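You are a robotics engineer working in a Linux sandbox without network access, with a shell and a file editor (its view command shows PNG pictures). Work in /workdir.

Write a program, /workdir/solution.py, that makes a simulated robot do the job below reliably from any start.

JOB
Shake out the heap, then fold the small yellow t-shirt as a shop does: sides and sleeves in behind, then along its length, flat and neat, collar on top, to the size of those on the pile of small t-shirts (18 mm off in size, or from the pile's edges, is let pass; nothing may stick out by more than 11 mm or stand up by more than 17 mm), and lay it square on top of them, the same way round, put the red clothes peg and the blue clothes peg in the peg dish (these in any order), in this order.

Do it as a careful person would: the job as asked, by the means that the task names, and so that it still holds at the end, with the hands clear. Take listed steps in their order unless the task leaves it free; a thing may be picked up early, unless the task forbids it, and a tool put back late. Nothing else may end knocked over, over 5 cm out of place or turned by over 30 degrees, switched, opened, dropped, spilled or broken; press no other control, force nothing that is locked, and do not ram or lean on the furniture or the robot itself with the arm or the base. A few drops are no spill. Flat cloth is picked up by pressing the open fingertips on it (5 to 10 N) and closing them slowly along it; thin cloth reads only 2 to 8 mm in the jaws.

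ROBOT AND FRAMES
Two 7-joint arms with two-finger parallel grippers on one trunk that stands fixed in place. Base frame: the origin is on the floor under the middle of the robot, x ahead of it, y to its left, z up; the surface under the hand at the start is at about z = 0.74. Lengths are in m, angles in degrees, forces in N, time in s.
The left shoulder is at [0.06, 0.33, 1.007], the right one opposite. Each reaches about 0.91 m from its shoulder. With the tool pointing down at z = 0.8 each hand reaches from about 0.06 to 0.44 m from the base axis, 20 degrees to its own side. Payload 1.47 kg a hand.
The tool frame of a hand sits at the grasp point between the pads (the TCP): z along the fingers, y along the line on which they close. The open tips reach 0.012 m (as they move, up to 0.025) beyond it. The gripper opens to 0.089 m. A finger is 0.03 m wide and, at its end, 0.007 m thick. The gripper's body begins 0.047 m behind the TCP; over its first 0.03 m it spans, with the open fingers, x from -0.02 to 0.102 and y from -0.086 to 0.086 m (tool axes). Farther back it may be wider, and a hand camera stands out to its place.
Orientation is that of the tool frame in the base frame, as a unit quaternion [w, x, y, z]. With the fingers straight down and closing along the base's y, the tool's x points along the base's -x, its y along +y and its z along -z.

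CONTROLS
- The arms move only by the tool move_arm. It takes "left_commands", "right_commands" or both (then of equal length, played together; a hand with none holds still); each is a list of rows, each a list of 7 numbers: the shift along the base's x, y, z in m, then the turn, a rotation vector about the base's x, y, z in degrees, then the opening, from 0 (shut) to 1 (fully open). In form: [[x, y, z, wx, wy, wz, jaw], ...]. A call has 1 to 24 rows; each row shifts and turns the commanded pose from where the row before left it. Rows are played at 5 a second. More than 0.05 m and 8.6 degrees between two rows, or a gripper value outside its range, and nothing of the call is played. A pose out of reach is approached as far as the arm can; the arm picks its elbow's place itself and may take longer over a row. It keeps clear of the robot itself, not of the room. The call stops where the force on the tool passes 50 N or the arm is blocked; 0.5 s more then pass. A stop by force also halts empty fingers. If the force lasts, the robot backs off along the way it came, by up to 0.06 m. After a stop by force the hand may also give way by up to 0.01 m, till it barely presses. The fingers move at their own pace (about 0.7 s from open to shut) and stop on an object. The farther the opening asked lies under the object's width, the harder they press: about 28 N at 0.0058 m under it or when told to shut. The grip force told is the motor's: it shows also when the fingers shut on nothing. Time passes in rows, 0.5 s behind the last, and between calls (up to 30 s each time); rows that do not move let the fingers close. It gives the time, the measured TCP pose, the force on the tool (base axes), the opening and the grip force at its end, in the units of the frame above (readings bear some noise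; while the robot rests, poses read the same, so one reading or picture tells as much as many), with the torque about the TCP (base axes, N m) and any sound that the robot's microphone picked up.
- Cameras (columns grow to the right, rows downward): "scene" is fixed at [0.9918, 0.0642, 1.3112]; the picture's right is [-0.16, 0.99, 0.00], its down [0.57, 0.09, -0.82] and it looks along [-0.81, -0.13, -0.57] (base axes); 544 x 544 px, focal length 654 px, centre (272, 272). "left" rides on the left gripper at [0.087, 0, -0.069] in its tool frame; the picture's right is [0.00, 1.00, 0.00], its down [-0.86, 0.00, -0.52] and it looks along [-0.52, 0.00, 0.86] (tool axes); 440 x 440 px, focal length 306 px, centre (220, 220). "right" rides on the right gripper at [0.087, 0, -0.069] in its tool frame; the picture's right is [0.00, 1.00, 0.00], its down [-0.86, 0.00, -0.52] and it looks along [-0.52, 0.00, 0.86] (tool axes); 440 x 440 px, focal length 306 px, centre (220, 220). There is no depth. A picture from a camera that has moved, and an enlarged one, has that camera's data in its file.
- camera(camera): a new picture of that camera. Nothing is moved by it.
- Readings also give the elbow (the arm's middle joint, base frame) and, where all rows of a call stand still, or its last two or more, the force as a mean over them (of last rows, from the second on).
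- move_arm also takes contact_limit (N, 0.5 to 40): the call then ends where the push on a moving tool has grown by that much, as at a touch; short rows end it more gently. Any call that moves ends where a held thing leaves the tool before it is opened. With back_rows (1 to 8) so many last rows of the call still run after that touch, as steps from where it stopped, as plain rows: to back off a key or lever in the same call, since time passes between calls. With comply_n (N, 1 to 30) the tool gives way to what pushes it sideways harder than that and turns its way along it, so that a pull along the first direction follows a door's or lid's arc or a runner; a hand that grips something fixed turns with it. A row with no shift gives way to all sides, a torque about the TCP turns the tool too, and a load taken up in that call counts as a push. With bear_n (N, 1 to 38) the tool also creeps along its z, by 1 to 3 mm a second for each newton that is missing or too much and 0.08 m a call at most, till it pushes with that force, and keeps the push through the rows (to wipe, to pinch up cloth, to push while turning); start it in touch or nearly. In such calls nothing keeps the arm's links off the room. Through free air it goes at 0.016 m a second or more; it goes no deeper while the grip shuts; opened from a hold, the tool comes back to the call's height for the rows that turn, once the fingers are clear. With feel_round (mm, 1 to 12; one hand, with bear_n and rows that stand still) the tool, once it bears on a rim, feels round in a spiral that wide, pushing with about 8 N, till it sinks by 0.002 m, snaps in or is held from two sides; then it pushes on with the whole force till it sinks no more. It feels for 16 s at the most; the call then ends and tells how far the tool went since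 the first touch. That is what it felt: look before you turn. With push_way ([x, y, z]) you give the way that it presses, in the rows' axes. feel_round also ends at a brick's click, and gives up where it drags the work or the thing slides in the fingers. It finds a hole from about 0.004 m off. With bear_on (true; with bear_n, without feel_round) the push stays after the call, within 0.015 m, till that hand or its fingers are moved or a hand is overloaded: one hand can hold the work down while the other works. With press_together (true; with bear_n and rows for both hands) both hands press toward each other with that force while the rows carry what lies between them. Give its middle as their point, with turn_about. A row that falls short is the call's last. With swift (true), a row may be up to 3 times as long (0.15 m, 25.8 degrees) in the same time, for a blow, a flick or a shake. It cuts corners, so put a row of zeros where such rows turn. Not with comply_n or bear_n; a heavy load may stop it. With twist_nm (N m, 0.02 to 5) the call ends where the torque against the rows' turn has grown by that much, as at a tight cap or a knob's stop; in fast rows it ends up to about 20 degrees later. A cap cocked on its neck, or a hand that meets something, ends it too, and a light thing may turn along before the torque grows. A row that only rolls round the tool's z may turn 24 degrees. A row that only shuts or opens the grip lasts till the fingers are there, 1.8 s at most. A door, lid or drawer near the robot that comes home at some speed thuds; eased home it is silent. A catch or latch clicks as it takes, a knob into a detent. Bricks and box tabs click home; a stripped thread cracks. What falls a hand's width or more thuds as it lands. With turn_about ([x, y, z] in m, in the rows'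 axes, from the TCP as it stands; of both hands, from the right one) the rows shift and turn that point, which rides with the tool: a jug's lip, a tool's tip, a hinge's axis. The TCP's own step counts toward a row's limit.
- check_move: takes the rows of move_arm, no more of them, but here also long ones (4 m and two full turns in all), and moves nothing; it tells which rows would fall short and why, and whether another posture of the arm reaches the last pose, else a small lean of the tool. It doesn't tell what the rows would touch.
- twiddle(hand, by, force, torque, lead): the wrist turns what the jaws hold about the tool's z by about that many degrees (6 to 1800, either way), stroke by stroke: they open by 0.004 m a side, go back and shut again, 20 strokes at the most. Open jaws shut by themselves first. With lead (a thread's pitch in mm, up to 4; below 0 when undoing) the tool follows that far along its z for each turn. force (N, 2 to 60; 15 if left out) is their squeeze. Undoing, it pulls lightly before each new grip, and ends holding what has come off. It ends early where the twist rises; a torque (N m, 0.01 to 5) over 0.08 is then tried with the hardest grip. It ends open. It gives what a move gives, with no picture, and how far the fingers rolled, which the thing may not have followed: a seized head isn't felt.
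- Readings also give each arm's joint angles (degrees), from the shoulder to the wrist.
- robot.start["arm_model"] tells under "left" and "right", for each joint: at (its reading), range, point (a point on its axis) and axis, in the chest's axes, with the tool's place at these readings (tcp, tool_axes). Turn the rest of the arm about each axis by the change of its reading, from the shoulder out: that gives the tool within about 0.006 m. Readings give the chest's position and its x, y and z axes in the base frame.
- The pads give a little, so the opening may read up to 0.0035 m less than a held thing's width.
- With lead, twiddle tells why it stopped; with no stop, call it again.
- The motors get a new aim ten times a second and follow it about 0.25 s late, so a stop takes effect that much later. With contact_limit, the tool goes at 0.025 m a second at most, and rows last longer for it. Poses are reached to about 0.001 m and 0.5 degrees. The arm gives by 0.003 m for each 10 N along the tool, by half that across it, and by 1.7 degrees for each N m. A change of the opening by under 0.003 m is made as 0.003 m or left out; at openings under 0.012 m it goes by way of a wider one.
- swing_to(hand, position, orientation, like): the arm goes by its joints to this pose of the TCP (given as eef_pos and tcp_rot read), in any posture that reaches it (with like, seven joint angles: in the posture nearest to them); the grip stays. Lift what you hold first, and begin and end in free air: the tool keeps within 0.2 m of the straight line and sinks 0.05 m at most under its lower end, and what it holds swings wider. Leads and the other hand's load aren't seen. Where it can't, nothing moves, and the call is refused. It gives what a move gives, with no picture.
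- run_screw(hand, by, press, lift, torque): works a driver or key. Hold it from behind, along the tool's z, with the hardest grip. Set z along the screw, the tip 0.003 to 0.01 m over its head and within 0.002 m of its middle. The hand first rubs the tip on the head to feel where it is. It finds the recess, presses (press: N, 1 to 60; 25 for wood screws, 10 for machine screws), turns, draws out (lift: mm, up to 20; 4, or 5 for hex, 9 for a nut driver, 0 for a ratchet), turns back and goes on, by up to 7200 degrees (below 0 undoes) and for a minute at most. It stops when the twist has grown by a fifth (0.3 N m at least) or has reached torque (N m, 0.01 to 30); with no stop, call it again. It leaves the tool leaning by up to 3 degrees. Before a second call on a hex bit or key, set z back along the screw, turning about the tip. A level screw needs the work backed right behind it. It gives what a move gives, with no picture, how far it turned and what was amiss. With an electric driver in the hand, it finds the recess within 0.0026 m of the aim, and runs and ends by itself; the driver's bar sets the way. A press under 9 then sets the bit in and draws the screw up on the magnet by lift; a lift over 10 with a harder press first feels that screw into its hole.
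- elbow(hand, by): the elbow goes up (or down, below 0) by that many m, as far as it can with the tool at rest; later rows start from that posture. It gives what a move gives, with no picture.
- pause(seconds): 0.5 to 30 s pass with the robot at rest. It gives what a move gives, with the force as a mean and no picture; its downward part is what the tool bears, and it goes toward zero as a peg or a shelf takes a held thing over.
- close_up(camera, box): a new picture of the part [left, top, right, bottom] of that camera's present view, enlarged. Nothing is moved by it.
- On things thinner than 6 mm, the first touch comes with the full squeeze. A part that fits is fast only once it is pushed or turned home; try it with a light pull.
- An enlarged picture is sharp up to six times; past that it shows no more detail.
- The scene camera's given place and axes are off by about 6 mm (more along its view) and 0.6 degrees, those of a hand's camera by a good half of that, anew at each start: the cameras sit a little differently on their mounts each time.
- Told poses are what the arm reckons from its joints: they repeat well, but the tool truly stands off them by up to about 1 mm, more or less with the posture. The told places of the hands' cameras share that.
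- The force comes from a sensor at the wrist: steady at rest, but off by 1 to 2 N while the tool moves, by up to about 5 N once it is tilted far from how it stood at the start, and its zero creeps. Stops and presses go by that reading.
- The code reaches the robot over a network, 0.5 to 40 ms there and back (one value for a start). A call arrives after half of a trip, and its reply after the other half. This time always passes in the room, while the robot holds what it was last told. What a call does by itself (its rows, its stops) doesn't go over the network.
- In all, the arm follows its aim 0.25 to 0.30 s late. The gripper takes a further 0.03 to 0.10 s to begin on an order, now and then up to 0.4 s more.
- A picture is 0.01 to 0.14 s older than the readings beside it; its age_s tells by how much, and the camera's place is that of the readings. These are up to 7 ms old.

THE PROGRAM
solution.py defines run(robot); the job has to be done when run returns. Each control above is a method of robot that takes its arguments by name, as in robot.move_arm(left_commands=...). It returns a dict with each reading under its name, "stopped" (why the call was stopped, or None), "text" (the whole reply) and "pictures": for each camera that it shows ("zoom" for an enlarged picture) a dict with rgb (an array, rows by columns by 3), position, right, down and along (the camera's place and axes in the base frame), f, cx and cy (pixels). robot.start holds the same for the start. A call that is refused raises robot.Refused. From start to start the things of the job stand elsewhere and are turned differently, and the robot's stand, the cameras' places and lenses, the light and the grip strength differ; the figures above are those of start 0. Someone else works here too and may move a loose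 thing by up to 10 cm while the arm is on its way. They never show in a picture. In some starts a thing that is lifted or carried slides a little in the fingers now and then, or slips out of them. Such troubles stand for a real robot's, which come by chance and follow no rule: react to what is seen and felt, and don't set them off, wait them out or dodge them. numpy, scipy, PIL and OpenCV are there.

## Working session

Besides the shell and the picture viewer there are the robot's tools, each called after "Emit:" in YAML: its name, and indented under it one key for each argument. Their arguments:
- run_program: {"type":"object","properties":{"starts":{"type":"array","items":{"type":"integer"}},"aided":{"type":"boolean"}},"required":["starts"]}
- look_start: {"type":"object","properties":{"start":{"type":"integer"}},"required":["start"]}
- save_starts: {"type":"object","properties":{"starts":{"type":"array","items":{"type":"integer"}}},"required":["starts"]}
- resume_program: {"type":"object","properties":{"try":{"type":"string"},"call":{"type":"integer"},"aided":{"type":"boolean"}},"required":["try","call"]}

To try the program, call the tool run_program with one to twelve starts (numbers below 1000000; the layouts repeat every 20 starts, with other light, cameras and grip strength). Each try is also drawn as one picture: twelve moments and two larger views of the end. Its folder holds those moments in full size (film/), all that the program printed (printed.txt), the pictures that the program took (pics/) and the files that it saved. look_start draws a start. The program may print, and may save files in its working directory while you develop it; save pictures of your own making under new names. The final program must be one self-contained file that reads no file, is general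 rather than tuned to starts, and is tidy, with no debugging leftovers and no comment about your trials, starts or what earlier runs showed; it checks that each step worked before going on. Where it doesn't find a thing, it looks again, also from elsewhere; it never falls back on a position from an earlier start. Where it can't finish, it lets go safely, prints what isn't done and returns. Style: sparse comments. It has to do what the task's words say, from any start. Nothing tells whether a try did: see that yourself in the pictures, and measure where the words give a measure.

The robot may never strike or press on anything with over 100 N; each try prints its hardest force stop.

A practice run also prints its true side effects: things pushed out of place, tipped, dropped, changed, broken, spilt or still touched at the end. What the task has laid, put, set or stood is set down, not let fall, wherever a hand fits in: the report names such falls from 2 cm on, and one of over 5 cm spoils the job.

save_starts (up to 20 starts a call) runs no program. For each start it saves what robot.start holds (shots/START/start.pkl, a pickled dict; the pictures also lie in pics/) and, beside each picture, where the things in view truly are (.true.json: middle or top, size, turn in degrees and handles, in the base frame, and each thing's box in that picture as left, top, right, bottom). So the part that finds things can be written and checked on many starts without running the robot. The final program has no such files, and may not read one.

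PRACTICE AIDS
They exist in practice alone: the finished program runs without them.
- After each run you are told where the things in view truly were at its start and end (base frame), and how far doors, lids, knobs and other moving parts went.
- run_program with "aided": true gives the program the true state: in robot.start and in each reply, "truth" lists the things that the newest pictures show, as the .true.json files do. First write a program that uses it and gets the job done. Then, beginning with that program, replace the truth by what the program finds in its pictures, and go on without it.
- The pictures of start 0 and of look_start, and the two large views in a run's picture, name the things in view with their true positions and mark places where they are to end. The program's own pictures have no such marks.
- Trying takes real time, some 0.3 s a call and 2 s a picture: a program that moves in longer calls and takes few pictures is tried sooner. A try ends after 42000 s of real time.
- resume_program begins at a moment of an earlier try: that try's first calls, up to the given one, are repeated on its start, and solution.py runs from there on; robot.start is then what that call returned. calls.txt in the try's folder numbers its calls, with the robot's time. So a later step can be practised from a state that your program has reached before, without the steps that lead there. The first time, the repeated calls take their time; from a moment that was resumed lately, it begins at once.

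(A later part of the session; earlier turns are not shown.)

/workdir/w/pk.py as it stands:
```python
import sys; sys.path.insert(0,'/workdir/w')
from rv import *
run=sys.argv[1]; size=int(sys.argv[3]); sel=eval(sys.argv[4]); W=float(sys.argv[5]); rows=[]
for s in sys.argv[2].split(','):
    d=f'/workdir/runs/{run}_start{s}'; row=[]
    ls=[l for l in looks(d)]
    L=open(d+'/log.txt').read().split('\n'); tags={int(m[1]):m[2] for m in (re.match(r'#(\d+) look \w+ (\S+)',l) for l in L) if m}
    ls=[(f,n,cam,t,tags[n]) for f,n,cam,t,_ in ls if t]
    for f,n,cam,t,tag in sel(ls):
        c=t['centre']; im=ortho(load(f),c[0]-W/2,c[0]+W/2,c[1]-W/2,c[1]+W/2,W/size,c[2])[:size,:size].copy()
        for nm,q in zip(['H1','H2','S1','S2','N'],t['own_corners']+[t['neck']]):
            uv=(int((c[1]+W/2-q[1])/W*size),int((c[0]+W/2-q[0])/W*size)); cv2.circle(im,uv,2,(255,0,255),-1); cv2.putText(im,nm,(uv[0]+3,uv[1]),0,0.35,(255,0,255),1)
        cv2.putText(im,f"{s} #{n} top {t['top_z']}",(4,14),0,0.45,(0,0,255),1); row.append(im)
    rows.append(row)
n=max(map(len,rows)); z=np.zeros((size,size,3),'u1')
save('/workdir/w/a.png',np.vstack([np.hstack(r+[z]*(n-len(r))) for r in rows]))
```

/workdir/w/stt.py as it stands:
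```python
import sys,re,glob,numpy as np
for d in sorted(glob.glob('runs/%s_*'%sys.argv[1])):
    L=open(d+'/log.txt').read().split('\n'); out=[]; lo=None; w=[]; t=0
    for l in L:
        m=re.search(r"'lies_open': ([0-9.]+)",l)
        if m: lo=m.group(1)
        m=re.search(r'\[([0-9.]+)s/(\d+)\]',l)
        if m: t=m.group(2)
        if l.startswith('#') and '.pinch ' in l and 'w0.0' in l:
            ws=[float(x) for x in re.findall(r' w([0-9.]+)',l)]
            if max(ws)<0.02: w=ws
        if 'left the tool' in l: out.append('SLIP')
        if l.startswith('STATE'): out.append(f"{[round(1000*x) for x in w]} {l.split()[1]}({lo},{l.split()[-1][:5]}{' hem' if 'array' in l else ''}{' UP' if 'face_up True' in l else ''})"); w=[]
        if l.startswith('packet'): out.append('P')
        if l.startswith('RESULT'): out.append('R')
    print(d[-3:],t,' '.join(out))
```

View /workdir/w/a.png

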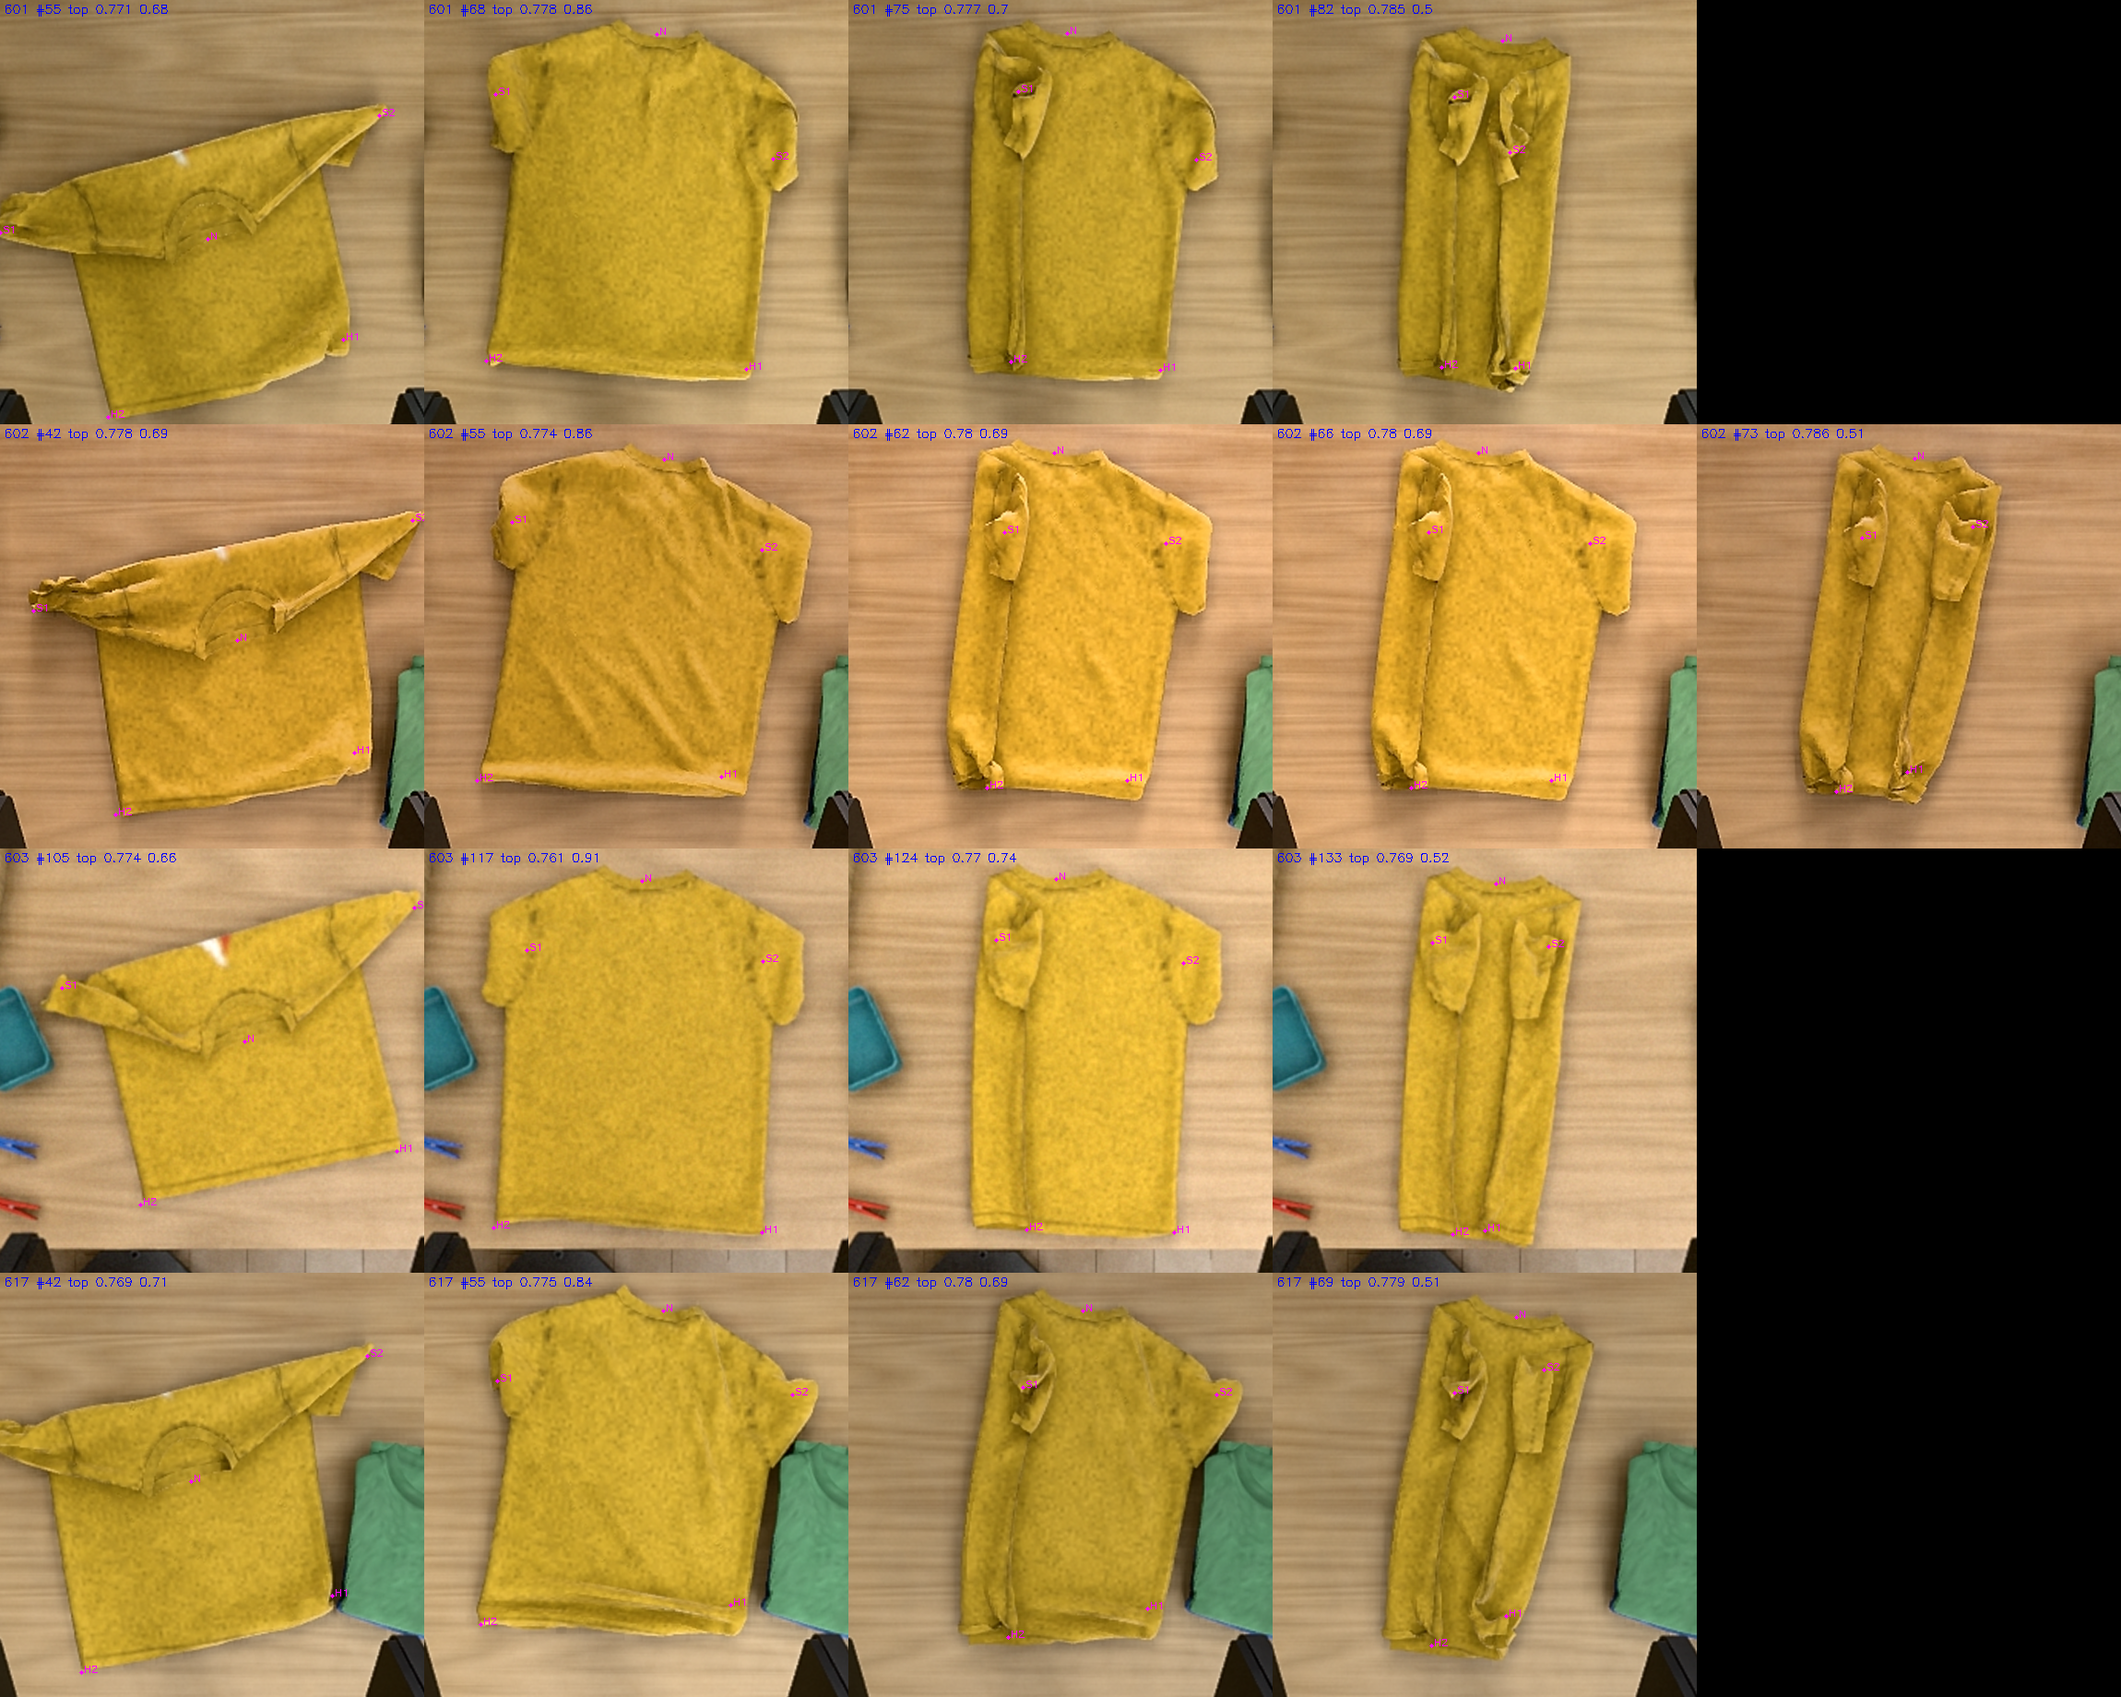

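```bash
cd /workdir; rm -f w/a.png; python3 w/pk.py 024 605,611,613,600 330 "lambda ls:[l for l in ls if 'home' in l[4]][1:8]" 0.7; for s in 601 602 603 606 609 616 617 619; do echo $s $(grep -A200 '^strip' runs/024_start$s/log.txt | grep -o "'top_z': [0-9.]*" | cut -d' ' -f2 | head -12); done
```

```text
601 0.889 0.784 0.784 0.784 0.782 0.78 0.78 0.78 0.779 0.818 0.818 0.818
602 0.888 0.783 0.783 0.783 0.786 0.785 0.785 0.785 0.781 0.78 0.78 0.779
603 0.888 0.776 0.776 0.776 0.776 0.774 0.774 0.774 0.774 0.774 0.774 0.774
606 0.89 0.783 0.783 0.783 0.782 0.781 0.781 0.781 0.778 0.778 0.778 0.778
609 0.88 0.797 0.797 0.797 0.788 0.787 0.787 0.787 0.784 0.783 0.783 0.783
616 0.88 0.805 0.805 0.805 0.803 0.797 0.797 0.797 0.797 0.797 0.796 0.797
617 0.885 0.791 0.791 0.791 0.788 0.788 0.788 0.788 0.788 0.785 0.785 0.837
619 0.882 0.782 0.782 0.782 0.781 0.776 0.776 0.776 0.773 0.772 0.772 0.772
```

View /workdir/w/a.png

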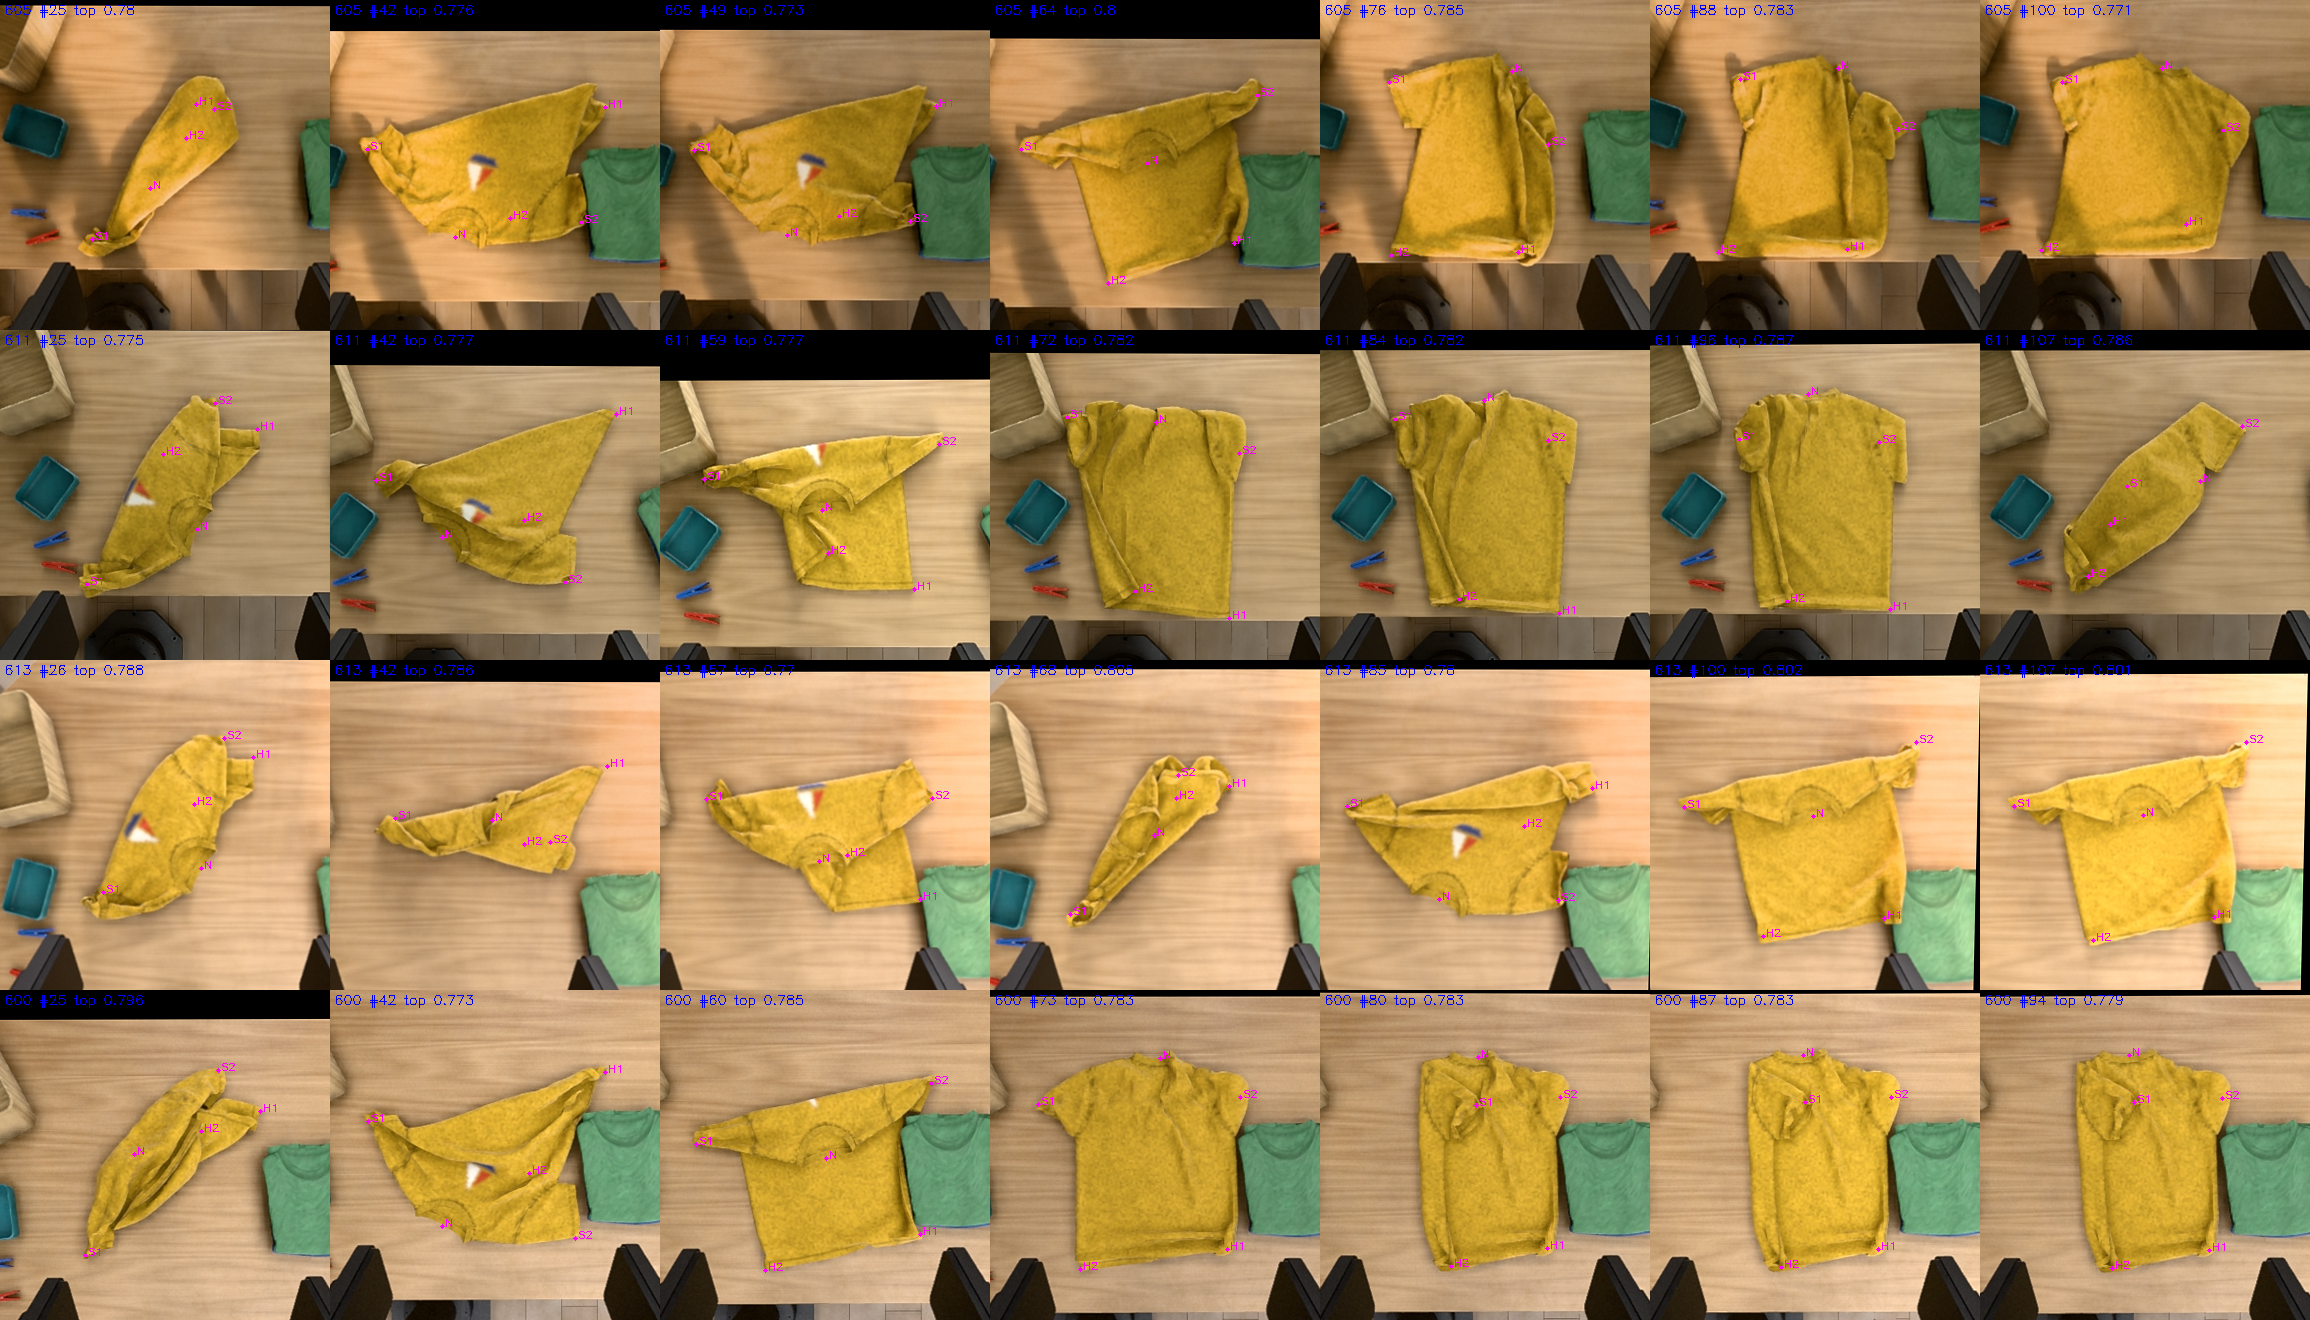

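```bash
cd /workdir; for r in 020 021 022 023; do python3 w/stt.py $r | sed -E 's/\[[0-9, ]*\] //g; s/ P| R//g; s/\(0\.[0-9]+,/(/g' | cut -c1-260; done; grep -h '^flat' runs/024*/log.txt
```

```text
210 70 
211 80 
212 81 
213 79 
214 62 
215 76 
216 77 
217 64 
218 60 
219 58 
300 2539 heap(0.030) line(0.056) spread(0.156 hem) laid(0.168 hem) line(0.055) spread(0.156 hem) laid(0.168 hem)
302 1863 heap(0.030) line(0.056) spread(0.156 hem) laid(0.168 hem)
303 1856 heap(0.030) line(0.055) spread(0.157 hem) laid(0.168 hem)
305 2037 heap(0.030) line(0.056) spread(0.157 hem) laid(0.168 hem)
306 2140 heap(0.030) line(0.055) spread(0.156 hem) laid(0.168 hem)
307 1884 heap(0.030) line(0.056) spread(0.156 hem) laid(0.167 hem)
309 2099 heap(0.030) line(0.055) spread(0.156 hem) laid(0.167 hem)
312 2235 heap(0.030) line(0.056) spread(0.156 hem) laid(0.168 hem)
313 2098 heap(0.030) line(0.055) spread(0.156 hem) laid(0.168 hem)
314 2191 heap(0.030) line(0.056) spread(0.157 hem) SLIP laid(0.168 hem)
316 2133 heap(0.030) line(0.056) spread(0.157 hem) laid(0.168 hem)
317 2010 heap(0.030) line(0.056) spread(0.156 hem) laid(0.168 hem)
400 10821 heap(0.031) line(0.065) spread(0.123 hem) laid(0.168 hem) line(0.061) spread(0.123 hem) laid(0.160 hem) line(0.066) spread(0.060) again(0.106 hem) heap(0.106) line(0.061)
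401 11272 heap(0.031) line(0.053) spread(0.095) again(0.125 hem) laid(0.171 hem) line(0.053) spread(0.100) again(0.135) line(0.076) spread(0.111) again(0.140 hem)
402 8081 heap(0.031) line(0.055) spread(0.129 hem) laid(0.167 hem) SLIP
403 9549 heap(0.031) line(0.068) spread(0.135 hem) laid(0.168 hem) line(0.060) spread(0.128 hem) heap(0.128) line(0.06) spread(0.132) again(0.131 hem) laid(0.136 hem)
405 12117 heap(0.032) line(0.069) spread(0.114) again(0.128 hem) laid(0.171 hem) line(0.070) spread(0.124 hem) laid(0.162 hem) SLIP
407 10069 heap(0.032) line(0.058) spread(0.132 hem) laid(0.180 hem) line(0.060) spread(0.134) again(0.125) line(0.072) spread(0.108) again(0.096) line(0.072)
408 7983 heap(0.031) line(0.056) spread(0.127 hem) laid(0.169 hem) SLIP
410 12120 heap(0.031) line(0.065) spread(0.128) again(0.131 hem) laid(0.170 hem) line(0.058) spread(0.107 hem) laid(0.139 hem) laid(0.141 hem) laid(0.153 hem) line(0.071) spread(0.069)
411 10678 heap(0.031) line(0.058) spread(0.119) again(0.127 hem) laid(0.171 hem) line(0.048) spread(0.090) again(0.105) line(0.067) spread(0.102 hem) laid(0.131 hem)
413 11547 heap(0.032) line(0.060) spread(0.119 hem) laid(0.166 hem) line(0.042) spread(0.137 hem) laid(0.160 hem) laid(0.171 hem) line(0.061) spread(0.108) again(0.143 hem) laid(0.157 hem)
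414 10845 heap(0.031) line(0.064) spread(0.129 hem) laid(0.167 hem) line(0.071) spread(0.106) again(0.076) line(0.066) spread(0.099) again(0.083) line(0.067)
417 10546 heap(0.031) line(0.082) spread(0.120) again(0.129 hem) laid(0.177 hem) laid(0.169 hem) line(0.074) spread(0.128) again(0.148) line(0.076) spread(0.123)
500 1066
501 1211
502 1243
503 1182
505 1140
509 1237
510 1125
513 1143
514 1209
516 1163
517 1321
519 1125
flat [ 0.354 -0.301] 6.0384 area 0.1285 len 0.3514 half 0.1689 askew -0.0467 sleeves 0.2641
flat [ 0.368 -0.251] -0.7441 area 0.159 len 0.4529 half 0.1755 askew 0.016 sleeves 0.1904
flat [ 0.347 -0.317] 5.4464 area 0.1265 len 0.3452 half 0.1745 askew -0.0656 sleeves 0.259
flat [ 0.374 -0.264] -5.3693 area 0.1641 len 0.4713 half 0.1744 askew 0.0114 sleeves 0.2048
flat [ 0.364 -0.367] -8.3281 area 0.1285 len 0.3576 half 0.1774 askew -0.149 sleeves 0.2602
flat [ 0.372 -0.291] -7.648 area 0.1624 len 0.462 half 0.1762 askew 0.0212 sleeves 0.2064
flat [ 0.451 -0.341] 7.9554 area 0.1261 len 0.3389 half 0.178 askew -0.0553 sleeves 0.2498
flat [ 0.385 -0.248] -2.6438 area 0.1748 len 0.482 half 0.1788 askew 0.0003 sleeves 0.212
flat [ 0.501 -0.441] 11.1964 area 0.1294 len 0.3533 half 0.1732 askew -0.0149 sleeves 0.2625
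flat [ 0.416 -0.317] -4.9704 area 0.1328 len 0.4454 half 0.1599 askew 0.0201 sleeves 0.1461
flat [ 0.416 -0.305] -3.4711 area 0.135 len 0.4352 half 0.1652 askew 0.0214 sleeves 0.1868
flat [ 0.414 -0.287] -8.9071 area 0.1503 len 0.4288 half 0.1777 askew 0.0213 sleeves 0.2125
flat [ 0.441 -0.365] -6.7318 area 0.1309 len 0.3727 half 0.1935 askew -0.1489 sleeves 0.2294
flat [ 0.416 -0.255] -9.95 area 0.1659 len 0.464 half 0.1804 askew -0.0004 sleeves 0.1886
flat [ 0.476 -0.372] 24.0913 area 0.1243 len 0.3481 half 0.1785 askew 0.054 sleeves 0.2671
flat [ 0.421 -0.25 ] -5.0619 area 0.1671 len 0.4621 half 0.1785 askew 0.008 sleeves 0.2176
flat [ 0.521 -0.326] 16.235 area 0.1023 len 0.3312 half 0.1412 askew 0.0554 sleeves 0.238
flat [ 0.416 -0.238] 10.1969 area 0.1468 len 0.4684 half 0.1524 askew 0.0796 sleeves 0.1889
flat [ 0.416 -0.243] 6.0772 area 0.1506 len 0.4703 half 0.1548 askew 0.0339 sleeves 0.1925
flat [ 0.412 -0.235] 1.8881 area 0.147 len 0.4759 half 0.152 askew 0.0212 sleeves 0.1852
flat [ 0.384 -0.45 ] 2.2856 area 0.1348 len 0.3751 half 0.1762 askew -0.072 sleeves 0.2419
flat [ 0.383 -0.449] 0.6203 area 0.1355 len 0.3767 half 0.1766 askew -0.0845 sleeves 0.2397
flat [ 0.38 -0.45] -0.3373 area 0.1356 len 0.3756 half 0.1777 askew -0.1071 sleeves 0.2412
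flat [ 0.369 -0.453] 2.0655 area 0.1335 len 0.3711 half 0.1773 askew -0.0933 sleeves 0.2428
flat [ 0.443 -0.359] 9.2021 area 0.126 len 0.324 half 0.183 askew -0.0457 sleeves 0.2627
flat [ 0.392 -0.239] 1.0225 area 0.1732 len 0.4755 half 0.1816 askew 0.0055 sleeves 0.2093
flat [ 0.346 -0.286] -2.2269 area 0.1331 len 0.3667 half 0.177 askew -0.1257 sleeves 0.2639
flat [ 0.366 -0.251] -8.7315 area 0.159 len 0.4542 half 0.1755 askew 0.0242 sleeves 0.217
flat [ 0.361 -0.344] 10.3505 area 0.1286 len 0.339 half 0.1778 askew -0.009 sleeves 0.2592
flat [ 0.372 -0.265] 0.5168 area 0.1736 len 0.4916 half 0.1761 askew 0.018 sleeves 0.2067
```

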